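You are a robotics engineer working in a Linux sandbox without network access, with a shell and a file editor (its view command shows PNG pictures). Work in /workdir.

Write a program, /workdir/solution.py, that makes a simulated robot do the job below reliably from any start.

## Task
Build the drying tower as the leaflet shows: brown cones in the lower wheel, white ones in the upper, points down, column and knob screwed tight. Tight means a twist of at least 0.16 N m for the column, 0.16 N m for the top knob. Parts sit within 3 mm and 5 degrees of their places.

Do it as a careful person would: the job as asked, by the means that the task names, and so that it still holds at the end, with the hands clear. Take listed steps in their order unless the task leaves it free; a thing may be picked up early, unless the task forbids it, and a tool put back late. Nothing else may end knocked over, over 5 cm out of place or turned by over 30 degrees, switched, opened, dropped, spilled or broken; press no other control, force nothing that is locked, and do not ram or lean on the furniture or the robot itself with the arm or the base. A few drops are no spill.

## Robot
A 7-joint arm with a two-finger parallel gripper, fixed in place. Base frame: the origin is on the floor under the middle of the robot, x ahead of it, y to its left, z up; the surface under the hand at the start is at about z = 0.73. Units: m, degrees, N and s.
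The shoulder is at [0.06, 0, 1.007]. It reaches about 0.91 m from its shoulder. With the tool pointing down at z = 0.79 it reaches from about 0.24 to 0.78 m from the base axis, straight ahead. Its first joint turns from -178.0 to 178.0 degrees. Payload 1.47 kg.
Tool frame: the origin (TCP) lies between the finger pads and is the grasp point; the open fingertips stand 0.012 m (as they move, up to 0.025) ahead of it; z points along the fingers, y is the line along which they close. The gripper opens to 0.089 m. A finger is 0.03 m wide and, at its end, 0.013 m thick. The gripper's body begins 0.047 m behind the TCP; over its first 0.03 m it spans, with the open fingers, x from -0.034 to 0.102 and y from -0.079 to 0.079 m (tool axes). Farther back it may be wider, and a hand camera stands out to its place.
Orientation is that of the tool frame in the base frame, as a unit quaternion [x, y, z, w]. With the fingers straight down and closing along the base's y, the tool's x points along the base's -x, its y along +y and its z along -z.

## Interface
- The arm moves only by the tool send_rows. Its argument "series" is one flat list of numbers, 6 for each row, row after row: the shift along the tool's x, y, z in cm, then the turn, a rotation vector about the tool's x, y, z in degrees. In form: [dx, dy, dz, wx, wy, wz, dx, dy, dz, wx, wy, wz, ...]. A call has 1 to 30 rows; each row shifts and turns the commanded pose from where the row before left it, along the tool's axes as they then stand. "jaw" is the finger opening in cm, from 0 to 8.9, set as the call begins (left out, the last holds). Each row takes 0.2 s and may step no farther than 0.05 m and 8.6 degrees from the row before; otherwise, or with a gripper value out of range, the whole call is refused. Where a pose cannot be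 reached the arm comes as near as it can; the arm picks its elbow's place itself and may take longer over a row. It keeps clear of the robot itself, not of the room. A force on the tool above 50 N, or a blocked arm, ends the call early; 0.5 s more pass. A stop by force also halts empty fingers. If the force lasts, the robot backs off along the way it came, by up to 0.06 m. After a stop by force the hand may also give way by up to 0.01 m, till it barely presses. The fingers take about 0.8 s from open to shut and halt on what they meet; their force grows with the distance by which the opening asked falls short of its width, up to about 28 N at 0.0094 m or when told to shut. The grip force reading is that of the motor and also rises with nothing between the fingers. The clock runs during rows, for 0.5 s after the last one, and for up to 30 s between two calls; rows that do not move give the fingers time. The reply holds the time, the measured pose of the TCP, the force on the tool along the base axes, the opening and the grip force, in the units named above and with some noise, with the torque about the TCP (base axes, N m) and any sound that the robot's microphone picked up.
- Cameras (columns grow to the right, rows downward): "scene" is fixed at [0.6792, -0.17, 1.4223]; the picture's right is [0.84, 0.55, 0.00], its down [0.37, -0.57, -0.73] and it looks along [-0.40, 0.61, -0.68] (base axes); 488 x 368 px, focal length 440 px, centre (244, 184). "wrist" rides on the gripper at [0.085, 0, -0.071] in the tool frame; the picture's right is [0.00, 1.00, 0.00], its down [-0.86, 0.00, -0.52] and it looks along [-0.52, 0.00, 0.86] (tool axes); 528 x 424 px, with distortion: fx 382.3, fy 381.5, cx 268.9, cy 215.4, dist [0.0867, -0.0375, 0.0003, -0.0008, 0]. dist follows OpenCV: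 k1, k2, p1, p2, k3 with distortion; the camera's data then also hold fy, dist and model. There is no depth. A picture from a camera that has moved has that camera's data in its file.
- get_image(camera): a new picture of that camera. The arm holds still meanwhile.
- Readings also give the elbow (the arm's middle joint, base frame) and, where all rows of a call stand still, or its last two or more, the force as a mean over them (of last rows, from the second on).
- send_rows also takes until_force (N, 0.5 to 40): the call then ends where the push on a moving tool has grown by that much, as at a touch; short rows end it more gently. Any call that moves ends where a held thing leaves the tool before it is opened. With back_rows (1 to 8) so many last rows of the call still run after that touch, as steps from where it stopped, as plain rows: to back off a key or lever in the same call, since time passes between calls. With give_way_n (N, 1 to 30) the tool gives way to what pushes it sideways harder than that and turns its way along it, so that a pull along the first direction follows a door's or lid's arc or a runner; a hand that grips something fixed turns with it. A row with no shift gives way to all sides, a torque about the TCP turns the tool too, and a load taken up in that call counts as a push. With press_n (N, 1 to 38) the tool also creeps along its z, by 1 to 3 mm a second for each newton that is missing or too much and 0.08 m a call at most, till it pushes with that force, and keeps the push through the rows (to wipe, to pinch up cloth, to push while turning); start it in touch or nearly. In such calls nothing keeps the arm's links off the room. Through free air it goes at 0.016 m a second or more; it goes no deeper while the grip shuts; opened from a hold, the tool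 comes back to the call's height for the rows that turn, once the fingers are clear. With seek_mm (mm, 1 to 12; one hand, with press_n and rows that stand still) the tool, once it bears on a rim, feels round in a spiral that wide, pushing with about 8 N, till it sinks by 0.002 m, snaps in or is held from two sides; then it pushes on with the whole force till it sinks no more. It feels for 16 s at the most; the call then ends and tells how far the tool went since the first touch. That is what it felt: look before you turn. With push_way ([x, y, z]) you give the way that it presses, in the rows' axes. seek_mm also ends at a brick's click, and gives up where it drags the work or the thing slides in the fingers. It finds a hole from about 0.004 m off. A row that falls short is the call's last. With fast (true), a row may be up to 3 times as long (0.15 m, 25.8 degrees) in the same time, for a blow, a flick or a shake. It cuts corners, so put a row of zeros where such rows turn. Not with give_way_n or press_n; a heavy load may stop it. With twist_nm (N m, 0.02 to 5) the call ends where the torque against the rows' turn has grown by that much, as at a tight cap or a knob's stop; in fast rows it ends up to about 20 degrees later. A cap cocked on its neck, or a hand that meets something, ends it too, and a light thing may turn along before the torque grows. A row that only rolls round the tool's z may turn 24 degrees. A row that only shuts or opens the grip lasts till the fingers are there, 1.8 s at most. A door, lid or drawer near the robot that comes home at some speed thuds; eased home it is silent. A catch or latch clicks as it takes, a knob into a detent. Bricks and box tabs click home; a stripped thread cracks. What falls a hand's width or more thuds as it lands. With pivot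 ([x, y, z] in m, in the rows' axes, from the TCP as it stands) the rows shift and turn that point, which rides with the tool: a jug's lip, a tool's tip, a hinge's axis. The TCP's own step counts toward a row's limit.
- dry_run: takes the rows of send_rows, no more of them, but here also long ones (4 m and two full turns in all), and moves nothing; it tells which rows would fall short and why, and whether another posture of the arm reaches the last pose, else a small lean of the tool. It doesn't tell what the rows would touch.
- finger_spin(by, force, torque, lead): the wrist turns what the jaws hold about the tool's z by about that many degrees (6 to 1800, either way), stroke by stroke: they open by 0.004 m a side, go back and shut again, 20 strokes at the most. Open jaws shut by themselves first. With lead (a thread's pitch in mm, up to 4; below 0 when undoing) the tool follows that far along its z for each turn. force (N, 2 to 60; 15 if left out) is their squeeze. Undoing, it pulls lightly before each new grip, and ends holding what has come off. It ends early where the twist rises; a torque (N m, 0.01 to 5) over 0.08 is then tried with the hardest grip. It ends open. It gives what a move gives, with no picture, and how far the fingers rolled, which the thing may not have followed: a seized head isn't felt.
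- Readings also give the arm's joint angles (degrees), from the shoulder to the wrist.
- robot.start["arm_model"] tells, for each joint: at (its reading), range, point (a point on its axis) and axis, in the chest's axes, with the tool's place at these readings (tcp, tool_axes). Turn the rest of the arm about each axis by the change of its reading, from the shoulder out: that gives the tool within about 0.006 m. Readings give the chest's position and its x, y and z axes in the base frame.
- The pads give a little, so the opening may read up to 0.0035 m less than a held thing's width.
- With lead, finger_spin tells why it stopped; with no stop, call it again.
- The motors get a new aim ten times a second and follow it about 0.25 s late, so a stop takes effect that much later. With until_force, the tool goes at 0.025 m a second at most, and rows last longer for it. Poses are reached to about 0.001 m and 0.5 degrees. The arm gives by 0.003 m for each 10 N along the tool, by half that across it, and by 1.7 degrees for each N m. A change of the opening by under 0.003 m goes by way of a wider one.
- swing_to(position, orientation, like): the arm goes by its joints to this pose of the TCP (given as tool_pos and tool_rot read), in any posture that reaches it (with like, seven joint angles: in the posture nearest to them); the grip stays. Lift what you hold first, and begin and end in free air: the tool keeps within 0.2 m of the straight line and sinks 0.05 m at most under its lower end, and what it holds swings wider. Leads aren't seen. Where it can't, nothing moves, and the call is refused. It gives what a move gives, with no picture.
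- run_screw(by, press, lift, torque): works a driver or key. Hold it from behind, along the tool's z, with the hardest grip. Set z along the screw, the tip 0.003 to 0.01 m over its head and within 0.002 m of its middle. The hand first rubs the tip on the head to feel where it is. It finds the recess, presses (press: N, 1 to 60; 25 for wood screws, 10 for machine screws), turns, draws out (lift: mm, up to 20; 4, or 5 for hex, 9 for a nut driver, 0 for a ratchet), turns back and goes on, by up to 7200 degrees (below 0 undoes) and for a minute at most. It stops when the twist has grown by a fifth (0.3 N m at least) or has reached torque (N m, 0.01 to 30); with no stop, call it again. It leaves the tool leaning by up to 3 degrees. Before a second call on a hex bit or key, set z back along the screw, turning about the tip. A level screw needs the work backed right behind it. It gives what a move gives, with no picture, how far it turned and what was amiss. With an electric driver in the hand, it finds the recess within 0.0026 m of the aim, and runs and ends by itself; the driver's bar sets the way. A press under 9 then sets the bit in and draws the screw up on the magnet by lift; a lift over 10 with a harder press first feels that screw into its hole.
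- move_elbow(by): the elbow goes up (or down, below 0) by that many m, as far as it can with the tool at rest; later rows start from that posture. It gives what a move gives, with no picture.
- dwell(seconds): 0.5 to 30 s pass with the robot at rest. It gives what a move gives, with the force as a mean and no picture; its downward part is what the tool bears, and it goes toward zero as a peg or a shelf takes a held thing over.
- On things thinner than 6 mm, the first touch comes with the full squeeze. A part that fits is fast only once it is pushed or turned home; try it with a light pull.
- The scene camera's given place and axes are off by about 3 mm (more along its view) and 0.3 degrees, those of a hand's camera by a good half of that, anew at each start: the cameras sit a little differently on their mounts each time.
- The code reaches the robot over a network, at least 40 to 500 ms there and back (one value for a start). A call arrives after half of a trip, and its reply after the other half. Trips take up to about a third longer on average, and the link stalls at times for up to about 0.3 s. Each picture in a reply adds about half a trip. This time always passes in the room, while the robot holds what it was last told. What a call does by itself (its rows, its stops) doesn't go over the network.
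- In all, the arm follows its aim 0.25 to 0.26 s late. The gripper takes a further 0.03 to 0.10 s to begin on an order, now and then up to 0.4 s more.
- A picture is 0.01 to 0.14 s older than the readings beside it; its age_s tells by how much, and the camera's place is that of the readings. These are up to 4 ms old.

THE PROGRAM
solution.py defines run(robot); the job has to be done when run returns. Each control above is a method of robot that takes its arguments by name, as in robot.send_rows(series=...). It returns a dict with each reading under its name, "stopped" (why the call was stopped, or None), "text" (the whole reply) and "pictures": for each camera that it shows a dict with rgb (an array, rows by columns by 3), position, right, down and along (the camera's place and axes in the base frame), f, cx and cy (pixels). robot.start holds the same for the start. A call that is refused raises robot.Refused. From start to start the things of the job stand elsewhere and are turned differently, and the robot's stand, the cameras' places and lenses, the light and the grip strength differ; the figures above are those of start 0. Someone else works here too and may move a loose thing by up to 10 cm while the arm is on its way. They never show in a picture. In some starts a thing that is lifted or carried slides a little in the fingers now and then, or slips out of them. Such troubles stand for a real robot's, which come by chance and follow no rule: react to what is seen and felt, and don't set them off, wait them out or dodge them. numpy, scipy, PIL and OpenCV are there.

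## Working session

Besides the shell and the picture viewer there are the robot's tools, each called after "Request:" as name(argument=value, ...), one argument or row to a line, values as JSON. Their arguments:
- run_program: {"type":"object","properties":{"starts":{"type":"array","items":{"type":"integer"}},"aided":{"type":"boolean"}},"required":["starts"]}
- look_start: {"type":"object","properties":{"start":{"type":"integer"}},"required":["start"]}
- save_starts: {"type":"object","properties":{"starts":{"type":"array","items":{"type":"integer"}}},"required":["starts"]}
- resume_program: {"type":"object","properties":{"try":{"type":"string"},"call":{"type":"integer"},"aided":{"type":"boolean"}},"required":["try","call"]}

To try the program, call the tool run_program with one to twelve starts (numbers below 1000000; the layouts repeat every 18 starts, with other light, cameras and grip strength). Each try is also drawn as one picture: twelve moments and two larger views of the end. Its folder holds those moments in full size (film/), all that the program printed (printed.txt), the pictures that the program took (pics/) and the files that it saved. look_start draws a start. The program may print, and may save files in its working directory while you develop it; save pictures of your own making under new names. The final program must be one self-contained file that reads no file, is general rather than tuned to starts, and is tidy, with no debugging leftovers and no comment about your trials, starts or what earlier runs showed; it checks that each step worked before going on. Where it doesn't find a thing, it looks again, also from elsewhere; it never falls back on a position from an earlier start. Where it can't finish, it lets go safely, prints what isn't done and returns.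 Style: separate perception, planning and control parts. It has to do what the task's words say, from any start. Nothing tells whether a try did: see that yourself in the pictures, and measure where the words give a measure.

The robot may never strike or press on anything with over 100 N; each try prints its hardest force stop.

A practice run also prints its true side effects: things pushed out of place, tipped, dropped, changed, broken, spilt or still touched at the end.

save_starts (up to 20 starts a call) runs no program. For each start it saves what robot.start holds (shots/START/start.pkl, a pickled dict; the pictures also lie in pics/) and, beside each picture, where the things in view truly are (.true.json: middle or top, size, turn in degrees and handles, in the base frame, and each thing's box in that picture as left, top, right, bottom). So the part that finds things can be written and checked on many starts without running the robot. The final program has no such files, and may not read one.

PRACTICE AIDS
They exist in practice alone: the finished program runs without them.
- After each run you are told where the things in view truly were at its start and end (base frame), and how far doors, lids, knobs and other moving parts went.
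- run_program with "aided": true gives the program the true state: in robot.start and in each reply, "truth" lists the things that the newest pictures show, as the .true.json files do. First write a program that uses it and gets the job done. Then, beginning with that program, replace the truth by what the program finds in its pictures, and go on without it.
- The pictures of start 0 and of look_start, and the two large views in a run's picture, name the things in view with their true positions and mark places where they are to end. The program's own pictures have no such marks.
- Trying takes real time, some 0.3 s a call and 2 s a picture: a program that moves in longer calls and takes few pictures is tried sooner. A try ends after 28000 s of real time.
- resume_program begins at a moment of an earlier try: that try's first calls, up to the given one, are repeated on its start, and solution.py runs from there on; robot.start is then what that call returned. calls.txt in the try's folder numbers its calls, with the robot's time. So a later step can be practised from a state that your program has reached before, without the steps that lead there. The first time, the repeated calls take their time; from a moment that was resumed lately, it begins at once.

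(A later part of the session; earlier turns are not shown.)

```bash
cd /workdir; wc -l src/*.py dev/*.py; cat src/p1_kit.py
```

```text
   347 src/p1_kit.py
   190 src/p2_see.py
   619 src/p3_map.py
   512 src/p4_plan.py
   130 src/p5_arm.py
   418 src/p6_job.py
    48 dev/base.py
    93 dev/debug.py
    25 dev/drops.py
     3 dev/ed.py
     7 dev/ends.py
    28 dev/exp1.py
    11 dev/exp2.py
     6 dev/exp3.py
    11 dev/exp4.py
    14 dev/exp5.py
  2211 dev/fallback_033.py
    31 dev/main_data.py
    11 dev/spy.py
    15 dev/verify.py
  4730 total
"""Builds the cone drying tower.

The file has five parts: the shapes of the kit and the hand, perception (pictures to poses),
planning (poses to grasps and ways), control (the robot's calls) and the job itself.
Lengths are in metres, angles in degrees, poses in the robot's base frame.
"""
import collections
import contextlib
import functools
import itertools
from dataclasses import dataclass, field, replace

import cv2
import numpy as np
from scipy.ndimage import gaussian_filter, maximum_filter
from scipy.optimize import least_squares
from scipy.spatial.distance import cdist
from scipy.spatial.transform import Rotation

# ======================================================================================
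# Shapes of the kit and of the hand
# ======================================================================================

TABLE = 0.73
UP = np.array([0.0, 0.0, 1.0])
SHOULDER = np.array([0.06, 0.0])


def unit(vector):
    return vector / np.maximum(np.linalg.norm(vector, axis=-1, keepdims=True), 1e-12)


def heading(angle):
    """The level unit vector at this angle from the base's x."""
    return np.array([np.cos(np.radians(angle)), np.sin(np.radians(angle)), 0.0])


def bearing(vector):
    return float(np.degrees(np.arctan2(vector[1], vector[0])))


def azimuth(point):
    return bearing(point[:2] - SHOULDER)


def reach_of(point):
    return level_distance(point, SHOULDER)


def wrap(angle, period=360.0):
    return (angle + period / 2) % period - period / 2


def about_z(angle):
    return Rotation.from_euler("z", angle, degrees=True)


def at_height(point, z):
    return np.array([point[0], point[1], z])


def level_distance(a, b):
    return float(np.hypot(a[0] - b[0], a[1] - b[1]))


def circle(radius, height, count):
    angles = np.linspace(0, 2 * np.pi, count, endpoint=False)
    return np.c_[radius * np.cos(angles), radius * np.sin(angles), np.full(count, height)]


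@dataclass(frozen=True)
class Pose:
    position: np.ndarray
    rotation: Rotation = field(default_factory=Rotation.identity)

    def __mul__(self, other):
        return Pose(self.apply(other.position), self.rotation * other.rotation)

    def apply(self, points):
        return self.rotation.apply(points) + self.position

    def inverse(self):
        back = self.rotation.inv()
        return Pose(-back.apply(self.position), back)

    def shifted(self, offset):
        return Pose(self.position + offset, self.rotation)

    @property
    def axis(self):
        return self.rotation.apply(UP)

    @property
    def yaw(self):
        return bearing(self.rotation.apply([1.0, 0.0, 0.0]))

    @property
    def lean(self):
        return float(np.degrees(np.arccos(np.clip(self.axis[2], -1, 1))))


class Turned:
    """A turned part: (height, radius) pairs from its underside up, the rims of its holes, a bore right through."""

    def __init__(self, name, profile, rims=(), bore=0.0):
        self.name, self.bore = name, bore
        self.profile = np.array(profile)
        self.rims = [(0.0, 0.0, h, r) for h, r in profile] + list(rims)
        self.height, self.radius = self.profile.max(axis=0)
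        corners = np.vstack([self.profile, [self.height, 0.0]])
        rings = np.vstack([np.linspace(a, b, int(np.linalg.norm(b - a) / 0.007) + 2)
                           for a, b in zip(corners, corners[1:])])
        self.skin = np.vstack([circle(r, h, max(int(r * 900), 6)) for h, r in rings])

    def distance(self, points):
        """Distance of points in the part's frame from its surface, below zero inside."""
        h, r = points[..., 2], np.hypot(points[..., 0], points[..., 1])
        nearest = np.full(h.shape, np.inf)
        for (h0, r0), (h1, r1) in zip(self.profile, self.profile[1:]):
            if h1 > h0:
                sideways = r - np.interp(h, [h0, h1], [r0, r1])
                nearest = np.minimum(nearest, box_distance([sideways, np.maximum(h0 - h, h - h1)]))
        return np.maximum(nearest, self.bore - r) if self.bore else nearest

    def edges(self, eye):
        """Points and tangents of the rims and of the flanks' outlines as seen from the eye."""
        points, tangents = [], []
        for x, y, h, r in self.rims:
            count = int(np.clip(r * 2500, 24, 90))
            points.append(circle(r, h, count) + [x, y, 0.0])
            tangents.append(np.cross(UP, circle(1.0, 0.0, count)))
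        for (h0, r0), (h1, r1) in zip(self.profile, self.profile[1:]):
            if h1 - h0 < 0.008:
                continue
            slope = (r1 - r0) / (h1 - h0)
            cosine = (r0 + slope * (eye[2] - h0)) / max(np.hypot(eye[0], eye[1]), 1e-6)
            if abs(cosine) >= 1:
                continue
            h = np.arange(h0 + 0.002, h1 - 0.001, 0.002)
            for side in (-1, 1):
                out = heading(bearing(eye) + side * np.degrees(np.arccos(cosine)))
                points.append(np.outer(r0 + slope * (h - h0), out) + np.outer(h, UP))
                tangents.append(np.tile(UP + slope * out, (len(h), 1)))
        return np.vstack(points), np.vstack(tangents)


class Slab:
    """A box that stands on its underside."""

    def __init__(self, name, length, width, height):
        self.name = name
        self.half = np.array([length, width, height]) / 2
        self.height, self.radius = height, float(np.hypot(length, width)) / 2
        grid = np.array(list(itertools.product(*(np.linspace(-half, half, int(half / 0.003)) for half in self.half))))
        self.skin = grid[np.isclose(np.abs(grid), self.half).any(axis=1)] + height / 2 * UP

    def distance(self, points):
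        excess = np.abs(points - self.half[2] * UP) - self.half
        return box_distance([excess[..., 0], excess[..., 1], excess[..., 2]])

    def edges(self, eye):
        corners = np.array([(-1, -1, 2), (1, -1, 2), (1, 1, 2), (-1, 1, 2)]) * self.half
        points, tangents = [], []
        for a, b in zip(corners, np.roll(corners, -1, axis=0)):
            for drop in (0.0, self.height):
                points.append(np.linspace(a, b, 26)[1:-1] - drop * UP)
                tangents.append(np.tile(unit(b - a), (24, 1)))
        return np.vstack(points), np.vstack(tangents)


def box_distance(excess):
    """Signed distance from a box, given by how far a point lies beyond it along each axis."""
    excess = np.array(excess)
    return np.sqrt((np.maximum(excess, 0) ** 2).sum(axis=0)) + np.minimum(excess.max(axis=0), 0)


@dataclass(eq=False)
class Body:
    shape: object
    pose: Pose

    @property
    def position(self):
        return self.pose.position

    def point(self, height):
        return self.pose.apply(height * UP)

    @property
    def middle(self):
        return self.point(self.shape.height / 2)

    @staticmethod
    def along(shape, middle, axis):
        """The body that has its middle at this place and its axis this way."""
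        lean = np.degrees(np.arccos(np.clip(axis[2], -1, 1)))
        turn = Rotation.from_euler("ZY", [bearing(axis), lean], degrees=True)
        return Body(shape, Pose(middle - shape.height / 2 * axis, turn))

    def flipped(self):
        return Body.along(self.shape, self.middle, -self.pose.axis)

    def spun(self, angle):
        return Body(self.shape, self.pose * Pose(np.zeros(3), about_z(angle)))

    def distance(self, points):
        local = (points - self.position) @ self.pose.rotation.as_matrix()
        return self.shape.distance(local)


class Group:
    """The shape of several bodies that move as one, in the frame of the first."""

    def __init__(self, bodies):
        self.members = [Body(body.shape, bodies[0].pose.inverse() * body.pose) for body in bodies]
        self.name, self.radius = bodies[0].shape.name, bodies[0].shape.radius
        self.height = max(member.point(member.shape.height)[2] for member in self.members)

    def distance(self, points):
        return np.min([member.distance(points) for member in self.members], axis=0)

    def edges(self, eye):
        found = [(member.pose, *member.shape.edges(member.pose.inverse().apply(eye))) for member in self.members]
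        return (np.vstack([pose.apply(points) for pose, points, _ in found]),
                np.vstack([pose.rotation.apply(tangents) for pose, _, tangents in found]))


HOLE_CIRCLE, HOLE_STEP, DISC = 0.046, 72.0, 0.024
WHEEL_HOLES = [HOLE_CIRCLE * heading(k * HOLE_STEP) + DISC * UP for k in range(5)]
FOOT = Turned("foot", [(0, .07), (.01, .07), (.01, .016), (.02, .016), (.02, .005), (.059, .005),
                       (.059, .004), (.0705, .004)])
WHEEL = Turned("wheel", [(0, .06), (DISC, .06), (DISC, .016), (.04, .016)],
               [(0, 0, .04, .0054)] + [(*hole, .006) for hole in WHEEL_HOLES], bore=.0054)
COLUMN = Turned("column", [(0, .013), (.02, .013), (.02, .012), (.0625, .012), (.0625, .005),
                           (.1015, .005), (.1015, .004), (.1125, .004)])
KNOB = Turned("knob", [(0, .0108), (.005, .0108), (.005, .0146), (.0177, .0146), (.0222, .0127)], [(0, 0, 0, .004)])
BROWN = Turned("brown cone", [(0, .003), (.084, .006)])
WHITE = Turned("white cone", [(0, .003), (.084, .006)])
CONES = (BROWN, WHITE)
BLOCK = Slab("carrying block", 0.198, 0.098, 0.03)
BLOCK_SLOTS = [np.array([0.038 * i, side * 0.0225, 0.008]) for side in (-1, 1) for i in range(-2, 3)]


@dataclass(frozen=True)
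class Step:
    """A part as the leaflet mounts it, with its final height over the table.

    It meets its stud or hole by `entry` above that height, and slides down to `rest` above it or lower.
    """

    shape: Turned
    height: float
    entry: float
    rest: float = 0.007
    torque: float = 0.0


STEPS = [Step(WHEEL, 0.020, 0.0505),
         Step(COLUMN, 0.060, 0.0105, rest=0.0065, torque=0.28),
         *[Step(BROWN, 0.023, 0.021, rest=0.0126)] * 5,
         Step(WHEEL, 0.122, 0.0505),
         Step(KNOB, 0.162, 0.0105, rest=0.009, torque=0.23),
         *[Step(WHITE, 0.125, 0.021, rest=0.0126)] * 5]
WHEEL_STEPS = [number for number, step in enumerate(STEPS) if step.shape is WHEEL]


@dataclass(frozen=True)
class Tower:
    """The tower so far: where it stands, the hole that each mounted part took, how its wheels are turned."""

    position: np.ndarray
    holes: tuple = ()
    yaws: tuple = (0.0, 0.0)

    @property
    def done(self):
        return len(self.holes)

    @property
    def level(self):
        """Which wheel is the uppermost so far."""
        return int(self.done > WHEEL_STEPS[1])

    def bodies(self):
        return [Body(FOOT, Pose(self.position)),
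                *(Body(STEPS[number].shape, self.place(number, hole)) for number, hole in enumerate(self.holes))]

    @property
    def disc(self):
        """The uppermost wheel, or the foot while there is none."""
        return [body for body in self.bodies if body.shape in (FOOT, WHEEL)][-1]

    @property
    def top(self):
        """That disc and all that was mounted after it."""
        return self.bodies[self.bodies.index(self.disc):]

    @property
    def cones(self):
        """The cones in the uppermost wheel."""
        return [body for body in self.top if body.shape in CONES]

    def place(self, number, hole=None):
        turn = about_z(self.yaws[number >= WHEEL_STEPS[1]])
        aside = 0.0 if hole is None else turn.apply(at_height(WHEEL_HOLES[hole], 0.0))
        return Pose(self.position + STEPS[number].height * UP + aside, turn)

    def open_holes(self):
        """The holes that the next part may take; None stands for the tower's axis."""
        if STEPS[self.done].shape not in CONES:
            return [None]
        return [hole for hole in range(5) if hole not in self.holes[WHEEL_STEPS[self.level]:]]

    def without(self, cone):
        """The tower after a cone has left its uppermost wheel."""
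        number = self.bodies.index(cone) - 1
        return replace(self, holes=self.holes[:number] + self.holes[number + 1:])

    def turned(self, level, yaw):
        return replace(self, yaws=(*self.yaws[:level], yaw, *self.yaws[level + 1:]))


def fingertip(opening):
    """How far the fingertips stand ahead of the TCP."""
    return -0.030 + float(np.sqrt(0.055 ** 2 - (opening / 2 - 0.009) ** 2))


def finger_boxes(opening):
    """The fingers as boxes in the tool frame, each as its ranges in x, y and z."""
    tip, inner = fingertip(opening), opening / 2
    steps = [(0.015, 0.008, 0.0, 0.02), (0.015, 0.013, 0.018, 0.05), (0.017, 0.024, 0.04, 0.075)]
    return [((-half, half), (side * inner, side * (inner + thick)), (tip - far, tip - near))
            for side in (-1, 1) for half, thick, near, far in steps]


def hand_boxes(opening):
    """The fingers, their links, the gripper's body, the box on its back, the camera and the wrist."""
    links = opening / 2 + 0.035
    return finger_boxes(opening) + [((-0.018, 0.018), (-links, -opening / 2), (-0.047, -0.03)),
                                    ((-0.018, 0.018), (opening / 2, links), (-0.047, -0.03)),
                                    ((-0.012, 0.012), (-0.082, 0.082), (-0.1, -0.045)),
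                                    ((-0.034, 0.034), (-0.053, 0.053), (-0.1, -0.047)),
                                    ((-0.059, -0.03), (-0.018, 0.018), (-0.125, -0.078)),
                                    ((0.068, 0.107), (-0.016, 0.016), (-0.105, -0.062)),
                                    ((0.03, 0.085), (-0.008, 0.008), (-0.135, -0.085)),
                                    ((-0.042, 0.042), (-0.056, 0.056), (-0.3, -0.1))]
```

```bash
cd /workdir; cat src/p2_see.py; sed -n 1,330p src/p3_map.py
```

```text
# ======================================================================================
# Perception
# ======================================================================================

class View:
    """One picture with its camera. The mount is the camera's offset from its given pose."""

    def __init__(self, picture, mount=np.zeros(6), tool=None, opening=None):
        self.image = cv2.GaussianBlur(np.asarray(picture["rgb"], np.float32), (0, 0), 0.7)
        self.focal = np.array([picture["f"], picture.get("fy", picture["f"])])
        self.centre = np.array([picture["cx"], picture["cy"]])
        self.distortion = picture.get("dist", [0.0] * 5)
        axes = np.column_stack([picture["right"], picture["down"], picture["along"]])
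        self.given = Pose(np.array(picture["position"], float), Rotation.from_matrix(axes))
        self.tool = tool
        self.remount(mount)
        self.clear = np.zeros(self.image.shape[:2], np.float32)
        self.clear[3:-3, 3:-3] = 1
        if tool is not None:
            for box in finger_boxes(opening):
                corners = self.project(tool.apply(list(itertools.product(*box))))
                hull = cv2.convexHull(np.round(corners).astype(np.int32))
                cv2.fillConvexPoly(self.clear, hull, 0)
                cv2.polylines(self.clear, [hull], True, 0, 7 if mount.any() else 25)

    def remount(self, mount):
        pose = self.given * Pose(mount[:3], Rotation.from_rotvec(mount[3:]))
        self.eye, self.axes = pose.position, pose.rotation.as_matrix()

    def project(self, points):
        local = (points - self.eye) @ self.axes
        depth = np.maximum(local[..., 2], 1e-3)
        x, y = local[..., 0] / depth, local[..., 1] / depth
        k1, k2, p1, p2, k3 = self.distortion
        r2 = np.minimum(x * x + y * y, 1.5)
        gain = 1 + r2 * (k1 + r2 * (k2 + r2 * k3))
        bent = np.stack([x * gain + 2 * p1 * x * y + p2 * (r2 + 2 * x * x),
                         y * gain + 2 * p2 * x * y + p1 * (r2 + 2 * y * y)], axis=-1)
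        return bent * self.focal + self.centre


def sample(image, pixels):
    """Values of an image at pixel positions (any shape, ending in 2); zero outside it."""
    pixels = np.clip(pixels, -1e4, 1e4).astype(np.float32)
    grid = pixels.reshape(len(pixels), -1, 2)
    return cv2.remap(image, grid, None, cv2.INTER_LINEAR).reshape(pixels.shape[:-1] + image.shape[2:])


def in_sight(view, points, bodies):
    """Which points neither the fingers nor any of the bodies hide."""
    free = sample(view.clear, view.project(points)) > 0.99
    rays = unit(view.eye - points)
    along = points[:, None] + rays[:, None] * np.arange(0.002, 0.2, 0.003)[:, None]
    for body in bodies:
        middle = body.point(body.shape.height / 2) - points
        near = np.linalg.norm(np.cross(middle, rays), axis=1) < np.hypot(body.shape.radius, body.shape.height / 2)
        near &= free
        if near.any():
            free[near] = body.distance(along[near]).min(axis=1) > -0.0002
    return free


class Outline:
    """The visible edges of a body in one view, with the picture's contrast across each."""

    STEP = 0.5

    def __init__(self, view, body, others, reach):
        self.view = view
        local, tangents = body.shape.edges(body.pose.inverse().apply(view.eye))
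        points = body.pose.apply(local)
        keep = in_sight(view, points, [body, *others])
        self.local, points = local[keep], points[keep]
        self.pixels = view.project(points)
        self.offsets = np.arange(-reach - 1, reach + 1.01, self.STEP)
        if not keep.any():
            self.normals, self.contrast = self.pixels, np.zeros((0, len(self.offsets)))
            return
        along = unit(view.project(points + 1e-4 * body.pose.rotation.apply(tangents[keep])) - self.pixels)
        self.normals = along[:, ::-1] * [1, -1]
        line = self.pixels[:, None] + self.normals[:, None] * self.offsets[:, None]
        colours = sum(sample(view.image, line + k * along[:, None]) for k in (-1, 0, 1)) / 3
        if body.shape is BROWN and body.pose.lean > 20:
            # On the table a brown cone stands out less than its shadow, so only the hue counts.
            light = colours.mean(axis=2, keepdims=True)
            colours = 128 + 450 * (colours - light) / (light + 20)
        slope = np.linalg.norm(np.gradient(colours, self.STEP, axis=1), axis=2)
        self.contrast = slope / (colours.mean(axis=(1, 2))[:, None] + 30) * (sample(view.clear, line) > 0.99)

    def moved(self, pose):
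        """How far each edge point moves across its edge, in pixels, if the body has this pose."""
        return ((self.view.project(pose.apply(self.local)) - self.pixels) * self.normals).sum(axis=1)

    def agreement(self, moves):
        """Summed contrast for each column of edge movements."""
        scaled = self.contrast / (self.contrast.max(axis=1, keepdims=True) + 0.04)
        index = np.round((moves - self.offsets[0]) / self.STEP).astype(int)
        return np.take_along_axis(scaled, np.clip(index, 0, len(self.offsets) - 1), axis=1).sum(axis=0)

    def peaks(self):
        """Offset of the likeliest edge from each point, and how much that edge counts."""
        left, middle, right = self.contrast[:, :-2], self.contrast[:, 1:-1], self.contrast[:, 2:]
        nearness = np.exp(-(self.offsets[1:-1] / self.offsets[-1]) ** 2)
        merit = middle * nearness * (middle > left) * (middle >= right) * (left > 0) * (right > 0)
        rows, best = np.arange(len(merit)), merit.argmax(axis=1)
        a, b, c = left[rows, best], middle[rows, best], right[rows, best]
        offset = self.offsets[1:-1][best] + self.STEP * np.clip((c - a) / (4 * b - 2 * a - 2 * c + 1e-9), -1, 1)
        return offset, (merit[rows, best] > 0) * b ** 2 / (b ** 2 + 0.04 ** 2)


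def nudged(pose, change, pivot):
    """The pose shifted by change[:3] and turned by the rotation vector change[3:] about the pivot."""
    turn = Rotation.from_rotvec(change[3:])
    return Pose(pivot + turn.apply(pose.position - pivot) + change[:3], turn * pose.rotation)


SLIDE = np.diag([0.01, 0.01, 0, 0, 0, 0])[:2]
SLIDE_AND_SPIN = np.diag([0.01, 0.01, 0, 0, 0, 0.3])[[0, 1, 5]]
ANY_WAY = np.diag([0.01, 0.01, 0.01, 0.2, 0.2, 0.2])


def search(views, body, ways, extent, others=(), pivot=None, reach=24):
    """The best match of the body's edges on a grid of changes: each way, times -extent to extent."""
    pivot = body.position if pivot is None else pivot
    grid = np.array(list(itertools.product(np.linspace(-extent, extent, 41), repeat=len(ways))))
    total = np.zeros(len(grid))
    for view in views:
        outline = Outline(view, body, others, reach)
        if len(outline.local):
            rates = np.column_stack([outline.moved(nudged(body.pose, 0.01 * way, pivot)) / 0.01 for way in ways])
            total += outline.agreement(rates @ grid.T)
    best = grid[np.argmax(total - 1e-3 * np.abs(grid).sum(axis=1))]
    return replace(body, pose=nudged(body.pose, best @ ways, pivot))


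def fit(views, body, ways, others=(), pivot=None, reaches=(4, 3, 2, 2)):
    """Fits the body to the edges near its outline. Each way is a change of pose of likely size.

    Returns the fitted body and the share of its visible edges that the pictures confirm.
    """
    pivot = body.position if pivot is None else pivot
    start, amounts, share = body.pose, np.zeros(len(ways)), 0.0
    for reach in reaches:
        outlines = [o for o in (Outline(v, body, others, reach) for v in views) if len(o.local)]
        if sum(len(o.local) for o in outlines) < 12:
            return body, 0.0
        offsets, weights = map(np.concatenate, zip(*(o.peaks() for o in outlines)))
        trials = [nudged(start, (amounts + 0.01 * e) @ ways, pivot) for e in np.eye(len(ways))]
        rates = np.column_stack([np.concatenate([o.moved(p) for o in outlines]) / 0.01 for p in trials])
        step = np.zeros(len(ways))
        for _ in range(6):
            trust = weights / (1 + ((rates @ step - offsets) / (0.35 * reach)) ** 2) ** 2
            step = np.linalg.solve(rates.T @ (trust[:, None] * rates) + np.eye(len(ways)),
                                   rates.T @ (trust * offsets) - amounts)
        amounts += step
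        body = replace(body, pose=nudged(start, amounts @ ways, pivot))
        share = float(np.mean(weights * (np.abs(rates @ step - offsets) < 1.0)))
    return body, share


def calibrate(sightings):
    """The hand camera's offset from its given pose, from views of upright bodies on the table.

    Each sighting is a body and the views that show it. The offset is zero if too few edges were found.
    """
    marks = []
    for number, (body, views) in enumerate(sightings):
        for view in views:
            single = search([view], body, SLIDE, 1.2, reach=32)
            single, share = fit([view], single, ANY_WAY[[0, 1, 2, 5]])
            outline = Outline(view, single, (), 2)
            if share > 0.35 and len(outline.local) > 60:
                offsets, weights = outline.peaks()
                marks.append((number, view, single.pose.rotation.apply(outline.local), outline.normals,
                              outline.pixels + outline.normals * offsets[:, None], np.sqrt(weights)))
    if len(marks) < 4:
        return np.zeros(6)
    scale = np.array([0.003] * 3 + [0.004] * 3)

    def misfit(values):
        errors = [values[:6]]
        for number, view, points, normals, pixels, weights in marks:
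            view.remount(values[:6] * scale)
            place = sightings[number][0].position + 0.003 * np.append(values[6 + 2 * number:][:2], 0)
            errors.append(((view.project(points + place) - pixels) * normals).sum(axis=1) * weights)
        return np.concatenate(errors)

    return least_squares(misfit, np.zeros(6 + 2 * len(sightings)), loss="soft_l1", f_scale=0.5).x[:6] * scale


def tints(view):
    """Redness, blueness and lightness of each pixel, as logarithms."""
    red, green, blue = np.moveaxis(np.log(view.image + 4), 2, 0)
    return red - green, blue - green, (red + green + blue) / 3


def table_tint(views):
    """Redness and blueness of the bare table: the commonest warm tint in the pictures."""
    red, blue, light = np.concatenate([np.reshape(tints(v), (3, -1))[:, ::7] for v in views], axis=1)
    warm = (red - blue > 0.15) & (light > np.median(light) - 0.2)
    tint = np.median(red[warm]), np.median(blue[warm])
    for _ in range(3):
        near = warm & (np.hypot(red - tint[0], blue - tint[1]) < 0.1)
        tint = np.median(red[near]), np.median(blue[near])
    return tint


def above(value, limit, softness):
    return np.clip(0.5 + (value - limit) / (2 * softness), 0, 1)


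def disc_kernel(radius):
    return cv2.getStructuringElement(cv2.MORPH_ELLIPSE, (2 * int(np.clip(radius, 1, 80)) + 1,) * 2)


def broad(mask, radius, rim):
    """The parts of a mask that can hold a disc of this radius, with a rim around them; in pixels."""
    core = cv2.distanceTransform(mask.astype(np.uint8), cv2.DIST_L2, 5) > radius
    return cv2.distanceTransform((~core).astype(np.uint8), cv2.DIST_L2, 5) < radius + rim


def local_mean(value, weight, default, size=91):
    """The weighted mean around each pixel; it tends to the default where there is little weight."""
    return (cv2.blur(value * weight, (size, size)) + 0.05 * default) / (cv2.blur(weight, (size, size)) + 0.05)


@functools.lru_cache(maxsize=20)
def materials(view, tint):
    """How much each pixel looks like each material, judged against the table around it."""
    red, blue, light = tints(view)
    glare = (view.image[..., 0] > 248) & (blue < tint[1] + 0.14)
    yellowness = (tint[1] - blue) * glare
    glare &= broad(glare, 7, 10)
    red, blue = (red - tint[0]) * ~glare, (blue - tint[1]) * ~glare
    wooden = above(-np.hypot(red / 0.08, blue / 0.1), -1.2, 0.3) * view.clear
    light = light - np.average(light, weights=wooden + 1e-3)
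    for size in (301, 151, 91):
        light = light - local_mean(light, wooden, 0.0, size)
        wooden *= above(light, -0.25, 0.1)
    wooden *= ~glare
    red, blue = (value - np.clip(local_mean(value, wooden, 0.0), -0.05, 0.05) * ~glare for value in (red, blue))
    wooden = above(-np.hypot(red / 0.08, blue / 0.1), -1, 0.3)
    colourless = above(red, -0.27, 0.04) * above(-blue, -0.48, 0.05)
    neutral = above(blue - red, 0.17, 0.07) * colourless
    found = {
        "table": wooden * above(light, -0.75, 0.15),
        "blue": above(blue, 0.5, 0.06),
        "green": above(-red, 0.25, 0.04) * above(-blue, -0.3, 0.06),
        "black": neutral * above(-light, 0.62, 0.15),
        "pale": neutral * above(light, -0.62, 0.15),
        "white": above(blue - red, 0.1, 0.06) * colourless,
        "dark wood": above(red, 0.02, 0.03) * above(-light, 0.4, 0.1),
        "brown": above(np.maximum(red - blue + 0.25 * np.clip(light, -0.8, 0), 2.8 * yellowness), 0.19, 0.05),
    }
    return {name: (value * view.clear).astype(np.float32) for name, value in found.items()}


def table_reaches(views, angle):
    """Whether the views show bare table in this direction from the robot."""
    points = at_height(SHOULDER, TABLE) + np.outer(np.arange(0.4, 0.9, 0.01), heading(angle))
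    tint = table_tint(views)
    return np.max([sample(materials(view, tint)["table"], view.project(points)) for view in views], axis=0).sum() > 5


class TableMap:
    """Several views of the table, merged on a level grid around the robot."""

    CELL, SPAN, VIEW_SPAN = 0.003, 0.95, 0.45

    def __init__(self, views, tint):
        self.views = views
        self.materials = [materials(view, tint) for view in views]
        eyes = np.array([view.eye[:2] for view in views])
        low = np.maximum(eyes.min(axis=0) - self.VIEW_SPAN, SHOULDER - self.SPAN)
        high = np.minimum(eyes.max(axis=0) + self.VIEW_SPAN, SHOULDER + self.SPAN)
        self.cells = np.stack(np.meshgrid(*(np.arange(a, b, self.CELL) for a, b in zip(low, high))), axis=-1)
        self.pixels = {}

    def index(self, points):
        """Row and column of the cells under these points."""
        cell = np.round((points[..., :2] - self.cells[0, 0]) / self.CELL).astype(int)
        cell = np.clip(cell, 0, np.array(self.cells.shape[1::-1]) - 1)
        return cell[..., 1], cell[..., 0]

    def layers(self, material, height):
        """For each view: the material and the visibility on a plane this high over the table."""
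        if height not in self.pixels:
            plane = np.dstack([self.cells, np.full(self.cells.shape[:2], TABLE + height)])
            self.pixels[height] = [view.project(plane).astype(np.float32) for view in self.views]
        return [(sample(found[material], pixels), sample(view.clear, pixels))
                for view, found, pixels in zip(self.views, self.materials, self.pixels[height])]

    def share(self, material, height, kernel):
        """The material's share under the kernel at each cell; it fades where little was seen."""
        amount, seen = np.sum(self.layers(material, height), axis=0)
        kernel = kernel.astype(np.float32) / kernel.sum()
        return cv2.filter2D(amount, -1, kernel) / np.maximum(cv2.filter2D(seen, -1, kernel), 0.7)

    def stencil(self, radius):
        ticks = np.arange(-int(radius / self.CELL), int(radius / self.CELL) + 1) * self.CELL
        return np.meshgrid(ticks, ticks)

    def ring(self, material, height, inner, outer):
        distance = np.hypot(*self.stencil(outer))
        return self.share(material, height, (distance >= inner) & (distance <= outer))

    def peaks(self, score, least, apart):
        """Places on the table where the score peaks, the best first."""
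        score, places = score.copy(), []
        while score.max() > least and len(places) < 8:
            row, column = np.unravel_index(score.argmax(), score.shape)
            places.append((at_height(self.cells[row, column], TABLE), float(score.max())))
            cv2.circle(score, (int(column), int(row)), int(apart / self.CELL), 0, -1)
        return places

    def candidates(self, shape, lift=0.0):
        """Places where the colours suggest that this part stands upright, this high over the table."""
        if shape is FOOT:
            score = self.ring("green", 0.01, 0.025, 0.07) - self.ring("green", 0.01, 0.073, 0.085)
        elif shape is WHEEL:
            score = self.ring("blue", lift + DISC, 0.022, 0.06) - self.ring("blue", lift + DISC, 0.066, 0.075)
        elif shape is KNOB:
            score = self.ring("black", 0.015, 0, 0.015) * self.ring("table", 0.0, 0.027, 0.04) ** 2
        else:
            metal = self.ring("pale", lift + 0.062, 0, 0.012) + self.ring("pale", lift + 0.107, 0, 0.005)
            around = sum(self.ring(material, lift + 0.062, 0.022, 0.04) for material in ("table", "blue", "green"))
            score = metal / 2 * np.minimum(around, 1) ** 2
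        return self.peaks(score, 0.2, max(shape.radius, 0.02))

    def block(self):
        """The pose in which the carrying block best covers the dark wood, and how well."""
        wood, seen = np.sum(self.layers("dark wood", BLOCK.height), axis=0)
        rough = self.ring("dark wood", BLOCK.height, 0, 0.07) * self.ring("table", 0.0, 0.11, 0.14)
        best = (None, 0.0)
        x, y = self.stencil(BLOCK.radius + 0.02)
        for place, _ in self.peaks(rough, 0.1, 0.12):
            row, column = self.index(place)
            size = len(x) // 2 + 25
            window = np.s_[max(row - size, 0):row + size, max(column - size, 0):column + size]
            for yaw in range(0, 180, 3):
                along, across = (np.abs(x * h[0] + y * h[1]) for h in (heading(yaw), heading(yaw + 90)))
                beyond = np.maximum(along - BLOCK.half[0], across - BLOCK.half[1])
                kernel = (beyond < 0) * 1.0 - ((beyond > 0.003) & (beyond < 0.02))
                score = cv2.filter2D((wood / np.maximum(seen, 1))[window], -1, kernel / (beyond < 0).sum())
                if score.max() > best[1]:
                    cell = self.cells[window][np.unravel_index(score.argmax(), score.shape)]
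                    best = (Pose(at_height(cell, TABLE), about_z(yaw)), float(score.max()))
        return best

    def bare(self):
        """The cells where some view shows the table, and the cells that any view shows."""
        table, seen = np.max(self.layers("table", 0.0), axis=0)
        return cv2.medianBlur((table > 0.5).astype(np.uint8), 5) > 0, seen > 0.5


def colour_share(views, tint, cone, others):
    """How much of the cone's visible flank has its colour."""
    values = []
    for view in views:
        points = cone.pose.apply(np.outer(np.linspace(0.1, 0.85, 16) * cone.shape.height, UP))
        points = points[in_sight(view, points, others)]
        if len(points):
            colour = materials(view, tint)["brown" if cone.shape is BROWN else "white"]
            values += list(sample(colour, view.project(points)))
    return float(np.mean(values)) if len(values) >= 4 else 0.0


def spin_to_holes(views, wheel, others=()):
    """The wheel turned so that its holes, open or filled, match the spots of other colour in the pictures."""
    trials = [wheel.spun(angle) for angle in range(0, int(HOLE_STEP), 3)]
    middles = np.array([trial.pose.apply(WHEEL_HOLES) for trial in trials]).reshape(-1, 3)
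    oddness, count = np.zeros(len(trials)), np.zeros(len(trials))
    for view in views:
        seen = in_sight(view, middles, others).reshape(len(trials), -1)
        colours = np.log(sample(view.image, view.project(middles)) + 4).reshape(*seen.shape, 3)
        if seen.any():
            change = colours - np.median(colours[seen], axis=0)
            darker, warmer = -change.mean(axis=-1), change[..., 0] - change[..., 2]
            oddness += (np.minimum(np.maximum(darker, warmer), 0.6) * seen).sum(axis=1)
            count += seen.sum(axis=1)
    return trials[int(np.argmax(oddness / (count + 1)))]


def ends_swapped(views, knob, others):
    """Whether the knob's bore, a dark spot amid one end, shows where this pose has its top."""
    darkness = []
    for height in (-0.0005, KNOB.height + 0.0005):
        points = knob.pose.apply(np.vstack([circle(0.0015, height, 6), circle(0.007, height, 6)]))
        lights = [np.log(sample(view.image, view.project(points)).sum(axis=1) + 12) for view in views
                  if in_sight(view, points, [knob, *others]).all()]
        darkness.append(np.mean([np.median(light[6:]) - light[:6].mean() for light in lights] or [0.2]))
    return darkness[1] > darkness[0]


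def slide_along(views, body, others):
    """The body moved along its axis to where the views confirm most of its edges."""
    trials = [Body(body.shape, body.pose.shifted(body.pose.axis * body.shape.height * share))
              for share in np.linspace(-0.4, 0.4, 23)]
    return max(trials, key=lambda trial: fit(views, trial, SLIDE * 0.05, others, reaches=(2,))[1])


def locate(views, body, others=(), extent=0.8):
    """Finds a body near its pose. Returns it and the share of its edges that were confirmed."""
    body = search(views, body, SLIDE, extent, others)
    if body.shape is WHEEL:
        body = spin_to_holes(views, fit(views, body, SLIDE, others)[0], others)
    body, share = fit(views, body, SLIDE_AND_SPIN if body.shape in (WHEEL, BLOCK) else SLIDE, others)
    upside_down = body.shape is KNOB and body.pose.lean < 4 and ends_swapped(views, body, others)
    return body, 0.0 if upside_down else share


def besides(bodies, body):
    return [other for other in bodies if other is not body]


def follow_tower(views, tower, others, extent=0.4):
    """The tower as the views show it near its last place, and the share of its top's edges confirmed."""
    others = [*others, *(body for body in tower.bodies if body not in tower.top)]
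    top = Body(Group(tower.top), tower.disc.pose)
    trials = [search(views, top, ways, size, others) for ways, size in ((SLIDE_AND_SPIN[2:], 0.6), (SLIDE, extent))]
    top, share = max((fit(views, trial, SLIDE_AND_SPIN, others) for trial in trials), key=lambda result: result[1])
    if tower.disc.shape is WHEEL:
        spun = spin_to_holes(views, top, others)
        if abs(wrap(spun.pose.yaw - top.pose.yaw, HOLE_STEP)) > 3:
            rival = max((fit(views, spun.spun(k * HOLE_STEP), SLIDE_AND_SPIN, others)
                         for k in range(5 if tower.cones else 1)), key=lambda result: result[1])
            top, share = rival if rival[1] > share + 0.02 else (top, share)
        tower = tower.turned(tower.level, top.pose.yaw)
    if level_distance(top.position, tower.position) > 0.0015:
        tower = replace(tower, position=at_height(top.position, TABLE))
    return tower, share


def held_pose(view, held, others):
    """The held body in the tool frame: as it was, unless the picture clearly shows it elsewhere.

    It may have slid up or down, or swung about the pads if it is held aslant.
    A slide shows too little on a cone, and on the knob unless it is a long one.
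    """
    body, pad = Body(held.shape, view.tool * held.pose), view.tool.apply(0.017 * UP)
    if held.shape is WHEEL:
        seen, _ = fit([view], body, SLIDE_AND_SPIN * [[0.1], [0.1], [1.0]], others, reaches=(9, 6, 4, 2))
        turn = seen.pose.yaw - body.pose.yaw
        held, body = held.spun(turn), body.spun(turn)
    slide, swing = np.append(UP, np.zeros(3)), np.append(np.zeros(3), view.tool.rotation.apply([0.0, 1.0, 0.0]))
    _, before = fit([view], body, np.array([0.0002 * slide]), others, pad, (2,))
    if held.shape not in CONES:
        body = search([view], body, np.array([0.01 * slide]), 1.0, others)
    ways = [slide * (0.0002 if held.shape in CONES else 0.003), swing * (0.002 if held.pose.lean > 165 else 0.03)]
    body, share = fit([view], body, np.array(ways), others, pad)
    seen = Body(held.shape, view.tool.inverse() * body.pose)
    telling = held.shape is not KNOB or np.linalg.norm(seen.position - held.position) > 0.0035
    return seen if telling and share > max(before + 0.06, 0.3) else held


def seated_pose(views, body, others):
    """A mounted body as the views show it: it may ride high or lean. A cone's height shows too little to search for."""
    if body.shape not in CONES:
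        body = search(views, body, ANY_WAY[[2]], 1.2, others)
    return fit(views, body, ANY_WAY[2:5] * 0.3, others)


def in_place(views, body, bodies):
    """Whether the views show a mounted body upright and all the way down."""
    seen, share = seated_pose(views, body, besides(bodies, body))
    return share > 0.35 and abs(seen.position[2] - body.position[2]) < 0.0035 and seen.pose.lean < 5


def find_upright(table, shape, count, others):
    """Up to so many parts of this shape that stand on the table clear of the others, surest first."""
    found = []
    for place, colour in table.candidates(shape) if count else []:
        if all(other.distance(place + 0.002 * UP) > shape.radius - 0.008 for other in others):
            body, edges = locate(table.views, Body(shape, Pose(place)), others)
            if colour * edges > 0.2:
                found.append((colour * edges, body))
    best = []
    for _, body in sorted(found, key=lambda item: -item[0]):
        if all(level_distance(body.position, other.position) > 1.5 * shape.radius for other in best):
            best.append(body)
    return best[:count]


def find_cones(views, tint, poses, others):
    """The cones that stand in any of these poses, the surest first."""
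    found = []
    for pose in poses:
        around = [*others, *(Body(WHITE, other) for other in poses if other is not pose)]
        share, shape = max(((colour_share(views, tint, Body(shape, pose), around), shape) for shape in CONES),
                           key=lambda option: option[0])
        found.append((share, Body(shape, pose)))
    return [cone for share, cone in sorted(found, key=lambda option: -option[0]) if share > 0.45]


def find_tower(table, tower):
    """The tower, at its last place or elsewhere on the table; None if it is not found."""
    lift = tower.disc.position[2] - TABLE if tower else 0.0
    trials = [replace(tower, position=place) if tower else Tower(place)
              for place, _ in table.candidates(tower.disc.shape if tower else FOOT, lift)[:3]]
    best = (0.3, None)
    for trial in [tower] * bool(tower) + trials:
        trial, share = follow_tower(table.views, trial, [], 0.8)
        if share > best[0] + 0.1:
            best = (share, trial)
    return best[1]


MATERIALS = {WHEEL: "blue", COLUMN: "pale", KNOB: "black", BROWN: "brown", WHITE: "pale"}


def depth_map(view, bodies):
    """For each pixel, the distance to the nearest of the bodies; far where there is none."""
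    depth = np.full(view.clear.shape, 9.0, np.float32)
    for body in bodies:
        points = body.pose.apply(body.shape.skin)
        points = points[sample(np.ones_like(depth), view.project(points)) > 0.99]
        if len(points):
            distances, own = np.linalg.norm(points - view.eye, axis=1), np.full_like(depth, 9.0)
```

```bash
cd /workdir; sed -n 330,620p src/p3_map.py; for s in 74 76; do echo "== $s"; cat runs/034_start$s/printed.txt | head; ls -la runs/034_start$s; ls runs/034_start$s/pics | wc -l; done
```

```text
            distances, own = np.linalg.norm(points - view.eye, axis=1), np.full_like(depth, 9.0)
            np.minimum.at(own, tuple(view.project(points).astype(int).T[::-1]), distances)
            depth = np.minimum(depth, cv2.erode(own, disc_kernel(0.005 * view.focal[0] / np.median(distances))))
    return depth


class Cloud:
    """The evidence for a part's material in each cell of the space around a place.

    A view speaks for a cell or against it, unless a known body hides the cell
    or the material shows there anyway: on a known body, or on something too large.
    """

    HEIGHT = 0.23

    def __init__(self, views, tint, shape, bodies, place, span, cell):
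        self.shape, self.cell = shape, cell
        self.corner = at_height(place - span, TABLE - cell / 2)
        ticks = [np.arange(0, size, cell) for size in (2 * span, 2 * span, self.HEIGHT)]
        self.cells = self.corner + np.stack(np.meshgrid(*ticks, indexing="ij"), axis=-1)
        flat = self.cells.reshape(len(ticks[0]), -1, 3).astype(np.float32)
        alike = [body for body in bodies if MATERIALS.get(body.shape) == MATERIALS[shape]]
        votes, voters = np.zeros((2, *flat.shape[:2]))
        for view in views:
            found, pixels, depths = materials(view, tint), view.project(flat), depth_map(view, bodies)
            scale = view.focal[0] / np.linalg.norm(view.eye - place)
            size = (shape.radius + 0.005) * scale
            foreign = broad((cv2.blur(found["table"], (3, 3)) < 0.5) & (depths > 5), 1.2 * size, 0.5 * size)
            telling = view.clear * (depth_map(view, alike) > 5) * ~foreign
            seen = sample(telling, pixels) * (np.linalg.norm(flat - view.eye, axis=-1) < sample(depths, pixels) + 0.006)
            material = cv2.morphologyEx(found[MATERIALS[shape]], cv2.MORPH_CLOSE, disc_kernel(0.003 * scale))
            votes += seen * (sample(material, pixels) - 0.6) / 0.4
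            voters += seen
        evidence = (votes / (np.maximum(voters, 3) + 1)).reshape(self.cells.shape[:3])
        self.evidence = np.pad(evidence[1:-1, 1:-1, 1:-1], 1, constant_values=-0.5)
        self.gaps = self.cells[..., 2] - TABLE
        for body in bodies:
            low, high = (self.index(body.middle + k * (body.shape.radius + 0.05)) for k in (-1, 1))
            box = tuple(slice(a, b + 1) for a, b in zip(low, high))
            self.gaps[box] = np.minimum(self.gaps[box], body.distance(self.cells[box]))
        self.evidence[self.gaps < 0] = -1
        self.evidence[self.gaps > max(shape.height, 2 * shape.radius)] = -1

    def index(self, points):
        cell = np.round((points - self.corner) / self.cell).astype(int)
        return tuple(np.moveaxis(np.clip(cell, 0, np.array(self.cells.shape[:3]) - 1), -1, 0))

    def support(self, middles, axes, doubt=1.0):
        """The mean evidence inside the part, less if it hovers, for poses given by its middle and its axis.

        The doubt is the weight of the evidence against it.
        """
        skin = self.shape.skin[::len(self.shape.skin) // 50 + 1]
        core = (skin - self.shape.height / 2 * UP) * [0.7, 0.7, 0.9]
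        across = unit(np.cross(axes, [0.6, 0.8, 1e-3]))
        cells = self.index(middles[..., None, :] + core @ np.stack([across, np.cross(axes, across), axes], axis=-2))
        evidence, hovering = self.evidence[cells], np.maximum(self.gaps[cells].min(axis=-1) - 0.008, 0)
        return np.maximum(evidence, doubt * evidence).mean(axis=-1) - 20 * doubt * hovering

    def guesses(self, count):
        """Unlike poses in which the part holds the most evidence, each with that evidence; the best first."""
        dice = np.random.default_rng(0)
        smooth = gaussian_filter(np.maximum(self.evidence, 0), self.shape.radius / self.cell / 2)
        tops = smooth == maximum_filter(smooth, 3)
        middles = np.repeat(self.cells[tops][np.argsort(-smooth[tops])[:70]], 3, axis=0)
        choices = unit(dice.normal(size=(len(middles), 300, 3)))
        rows = np.arange(len(middles))
        axes = choices[rows, self.support(middles[:, None], choices, 0.0).argmax(axis=1)]
        for size, doubt in zip(np.geomspace(1.0, 0.1, 16), np.linspace(0, 1, 16) ** 2):
            steps = dice.normal(size=(len(rows), 40, 7)) * size * (np.arange(40) > 0)[:, None]
            trial_middles = (middles[:, None] + steps[..., :1] * axes[:, None] * self.shape.height / 4
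                             + 0.003 * steps[..., 1:4])
            trial_axes = unit(axes[:, None] + 0.12 * steps[..., 4:])
            values = self.support(trial_middles, trial_axes, doubt)
            middles, axes = (trials[rows, values.argmax(axis=1)] for trials in (trial_middles, trial_axes))
        found = []
        for value, middle, axis in sorted(zip(values.max(axis=1), middles, axes), key=lambda item: -item[0]):
            if all(np.linalg.norm(middle - other.middle) > 0.02 or abs(axis @ other.pose.axis) < 0.97
                   for _, other in found):
                found.append((float(value), Body.along(self.shape, middle, axis)))
        return found[:count]


def settled(body):
    """The body set straight if it nearly stands on an end, and on the table if it nearly touches it."""
    if not 4 < body.pose.lean < 176:
        turn = np.cross(body.pose.axis, np.sign(body.pose.axis[2]) * UP)
        body = Body(body.shape, nudged(body.pose, np.append(np.zeros(3), turn), body.middle))
    gap = body.pose.apply(body.shape.skin)[:, 2].min() - TABLE
    return Body(body.shape, body.pose.shifted(-gap * UP)) if gap < 0.0035 else body


def is_new(body, known):
    """Whether a body is not one of the known ones seen anew."""
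    if body.shape is WHEEL:
        return all(np.linalg.norm(other.middle - body.middle) > 0.036 for other in known if other.shape is WHEEL)
    return all(other.distance(body.middle) > -0.001 for other in known)


def rough_poses(views, tint, shape, bodies, place, span):
    """Rough poses of a part within this span of a place, each with its evidence.

    A wheel falls more or less flat, and a standing column mirrors the table: these are sought on the map.
    """
    found, table = [], TableMap(views, tint)
    if shape is not WHEEL:
        found = Cloud(views, tint, shape, bodies, place, span, 0.0015 + span / 110).guesses(5)
    for lift in {WHEEL: (0.0, 0.015, 0.035, 0.06, 0.09, 0.125), COLUMN: (0.0, 0.03, 0.045, 0.065)}.get(shape, ()):
        found += [(evidence, Body(shape, Pose(spot + lift * UP)))
                  for spot, evidence in table.candidates(shape, lift)[:3] if level_distance(spot, place) < 1.4 * span]
    return [(evidence, body) for evidence, body in found if evidence > 0.11 and is_new(body, bodies)]


def variants(body):
    """The poses that are easily taken for this rough one."""
    shape, axis = body.shape, body.pose.axis
    if shape is KNOB:
        return [Body.along(shape, body.middle, way) for way in (UP, *map(heading, range(0, 180, 30)))]
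    if shape is WHEEL or body.pose.lean == 0:
        return [body]
    found = [body]
    if abs(axis[2]) < 0.4 and body.middle[2] < TABLE + 0.03:
        found.append(Body.along(shape, at_height(body.middle, TABLE + 0.85 * shape.radius), heading(bearing(axis))))
    if abs(axis[2]) > 0.95 and body.middle[2] < TABLE + 0.08:
        found.append(Body(shape, Pose(at_height(body.middle, TABLE))))
    return found + [other.flipped() for other in found]


def refine(views, body, others):
    """Fits a part to the views from a rough pose. Returns it and how sure that is: two views have to confirm it."""
    shape = body.shape
    reaches = {WHEEL: (16, 12, 8, 6, 4), COLUMN: (9, 6, 4)}.get(shape, (6, 4))
    body, _ = fit(views, body, ANY_WAY * 0.5, others, body.middle, reaches)
    if shape is WHEEL:
        body = spin_to_holes(views, body, others)
    elif shape is not KNOB:
        body = slide_along(views, body, others)
    elif ends_swapped(views, body, others):
        body = body.flipped()
    body, share = fit(views, body, ANY_WAY * 0.5, others, body.middle)
    singly = sorted(fit([view], body, SLIDE * 0.01, others, reaches=(2,))[1] for view in views)
    return body, min(share, 1.2 * singly[-2]) * is_new(body, others)


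def find_fallen(views, tint, guess, bodies):
    """The part near where it is guessed to be, in any pose, from close views; and how sure that is."""
    seeds = [guess, *(body for _, body in rough_poses(views, tint, guess.shape, bodies, guess.middle, 0.11))]
    best = max((refine(views, body, bodies) for seed in seeds for body in variants(seed)), key=lambda result: result[1])
    if guess.shape in CONES:
        best = max(best, refine(views, best[0].flipped(), bodies), key=lambda result: result[1])
    return settled(best[0]), best[1]


def hints(views, scene, shape, centres):
    """Rough poses around the centres in which views from above suggest a missing part, the likeliest first."""
    slots = [slot for slot in scene.slots if shape in CONES and is_new(Body(shape, slot), scene.bodies)]
    found = [(1.0, cone) for cone in find_cones(views, scene.tint, slots, scene.bodies) if cone.shape is shape]
    for centre in centres:
        nearest = sorted(views, key=lambda view: level_distance(view.eye, centre))[:5]
        found += rough_poses(nearest, scene.tint, shape, scene.bodies, at_height(centre, TABLE + 0.05), 0.28)
    guesses = []
    for _, body in sorted(found, key=lambda guess: -guess[0]):
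        apart = all(level_distance(body.middle, other.middle) > 0.05 for other in guesses)
        if apart and scene.surroundings.admits(body):
            guesses.append(body)
    return guesses[:3]


class Surroundings:
    """What the table map tells beyond the known bodies: free room, the front edge, tall things."""

    TALL, LEAN = 0.28, 0.35

    def __init__(self, table, bodies):
        self.table = table
        bare, seen = table.bare()
        floor = np.dstack([table.cells, np.full(bare.shape, TABLE + 0.008)])
        known = np.zeros_like(bare)
        for body in bodies:
            near = np.abs(table.cells - body.position[:2]).max(axis=-1) < body.shape.radius + 0.01
            known[near] |= body.distance(floor[near]) < 0.008
        self.room = cv2.distanceTransform((bare | known).astype(np.uint8), cv2.DIST_L2, 5) * table.CELL
        unknown = cv2.morphologyEx((seen & ~bare & ~known).astype(np.uint8), cv2.MORPH_OPEN, np.ones((11, 11)))
        self.foreign = cv2.dilate(unknown, disc_kernel(2)) > 0
        radii = np.arange(0.15, table.SPAN, 0.01)
        rays = at_height(SHOULDER, TABLE) + circle(1.0, 0.0, 480)[:, None] * radii[:, None]
        inside = np.all((rays[..., :2] > table.cells[0, 0]) & (rays[..., :2] < table.cells[-1, -1]), axis=-1)
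        past_edge = np.cumsum((bare | known)[table.index(rays)] & inside, axis=1) > 2
        tall = past_edge & inside & (unknown[table.index(rays)] > 0)
        points = []
        for height in np.arange(0.0, self.TALL, 0.02):
            solid = (tall & np.roll(tall, int(height * self.LEAN / 0.01), axis=1)).astype(np.uint8)
            points.append(rays[solid > cv2.erode(solid, np.ones((3, 3)))] + height * UP)
        self.tall = np.vstack(points)

    def admits(self, body):
        """Whether a body lies over the table within the arm's reach, and is not just the edge of something else."""
        edge = body.shape in CONES and self.foreign[self.table.index(body.middle)]
        over_table = self.room_at(body.middle + circle(0.08, 0.0, 12)).max() > 0.01
        return reach_of(body.middle) < 0.85 and over_table and not edge

    def room_at(self, points):
        """How far the table reaches around these points, apart from the known bodies on it."""
        return self.room[self.table.index(points)]


class Scene:
    """What is known of the table: the tower, the loose parts, the block and the surroundings."""

    def __init__(self):
        self.tower, self.loose, self.tint, self.surroundings = None, [], None, None

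    @property
    def bodies(self):
        return (self.tower.bodies if self.tower else []) + self.loose

    @property
    def missing(self):
        """The shapes of the parts that are neither mounted nor found, in the leaflet's order."""
        shapes = [step.shape for step in STEPS[self.tower.done if self.tower else 0:]]
        for body in self.loose:
            if body.shape in shapes:
                shapes.remove(body.shape)
        return shapes

    @property
    def slots(self):
        return [block.pose * Pose(slot) for block in self.loose if block.shape is BLOCK for slot in BLOCK_SLOTS]

    def add(self, body):
        """Takes note of a part if one like it is missing, and tells so. A cone in a slot gets that slot's pose."""
        for slot in self.slots if body.shape in CONES and body.pose.lean < 10 else []:
            if level_distance(slot.position, body.position) < 0.005 and body.position[2] < slot.position[2] + 0.012:
                body = Body(body.shape, slot)
        new = body.shape in self.missing and is_new(body, self.loose)
        if new:
            self.loose.append(body)
        return new

    def remove(self, body):
        """Forgets a loose part, or a cone in the uppermost wheel."""
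        if body in self.loose:
            self.loose.remove(body)
        else:
            self.tower = self.tower.without(body)

    def stands_ready(self, body):
        """Whether a loose part stands as the kit has it: a cone in a slot, any other upright on the table."""
        in_slot = any(np.allclose(slot.position, body.position, atol=0.004) for slot in self.slots)
        return body.pose.lean < 4 and (in_slot if body.shape in CONES else body.position[2] < TABLE + 0.004)

    def follow_block(self, table):
        """Finds the carrying block, and moves the cones in its slots along with it. Returns block and cones."""
        pose, score = table.block()
        kept = [body for body in self.loose if body.shape is BLOCK]
        kept += [body for body in self.loose if body.shape in CONES and self.stands_ready(body)]
        if score < 0.4:
            return kept
        block, _ = locate(table.views, Body(BLOCK, pose))
        if not kept:
            self.loose.append(block)
            return [block]
        shift = block.spun(180 * (abs(wrap(block.pose.yaw - kept[0].pose.yaw)) > 90)).pose * kept[0].pose.inverse()
        for body in kept:
            body.pose = shift * body.pose
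        return kept

    def survey(self, views, untouched):
        """Updates the scene from views from above, and tells whether they show the tower.

        Parts that are still where they were are kept. While the kit is untouched, all parts stand upright.
        """
        self.tint = table_tint(views)
        table = TableMap(views, self.tint)
        tower = find_tower(table, self.tower)
        self.tower = tower or self.tower
        kept = self.follow_block(table)
        for body in [body for body in self.loose if body not in kept]:
            seen, share = locate(views, body, besides(self.bodies, body), 0.4)
            if share > 0.4:
                kept.append(seen)
        self.loose = kept
        if untouched:
            for cone in find_cones(views, self.tint, self.slots, kept[:1]):
                self.add(cone)
            for shape in (WHEEL, KNOB, COLUMN):
                for body in find_upright(table, shape, self.missing.count(shape), self.bodies):
                    self.add(body)
        self.surroundings = Surroundings(table, self.bodies)
        return bool(tower)
== 74
total 1824
drwxr-xr-x   4 agent agent    4096 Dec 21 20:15 .
drwxr-xr-x 130 agent agent    4096 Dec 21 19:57 ..
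-rw-r--r--   1 agent agent    5837 Jan  1  1970 calls.txt
-rw-r--r--   1 agent agent    9274 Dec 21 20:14 dev.log
drwxr-xr-x   2 agent agent    4096 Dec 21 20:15 film
-rw-r--r--   1 agent agent 1509520 Jan  1  1970 film.png
-rw-r--r--   1 agent agent  199180 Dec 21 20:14 looks.pkl
drwxr-xr-x   2 agent agent    4096 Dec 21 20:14 pics
-rw-r--r--   1 agent agent       0 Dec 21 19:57 printed.txt
-rw-r--r--   1 agent agent  116678 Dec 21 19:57 solution.py
124
== 76
total 1688
drwxr-xr-x   4 agent agent    4096 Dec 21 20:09 .
drwxr-xr-x 130 agent agent    4096 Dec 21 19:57 ..
-rw-r--r--   1 agent agent    2621 Jan  1  1970 calls.txt
-rw-r--r--   1 agent agent    3637 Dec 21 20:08 dev.log
drwxr-xr-x   2 agent agent    4096 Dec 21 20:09 film
-rw-r--r--   1 agent agent 1454177 Jan  1  1970 film.png
-rw-r--r--   1 agent agent  125953 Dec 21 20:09 looks.pkl
drwxr-xr-x   2 agent agent    4096 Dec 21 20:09 pics
-rw-r--r--   1 agent agent       0 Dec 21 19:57 printed.txt
-rw-r--r--   1 agent agent  116678 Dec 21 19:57 solution.py
76
```

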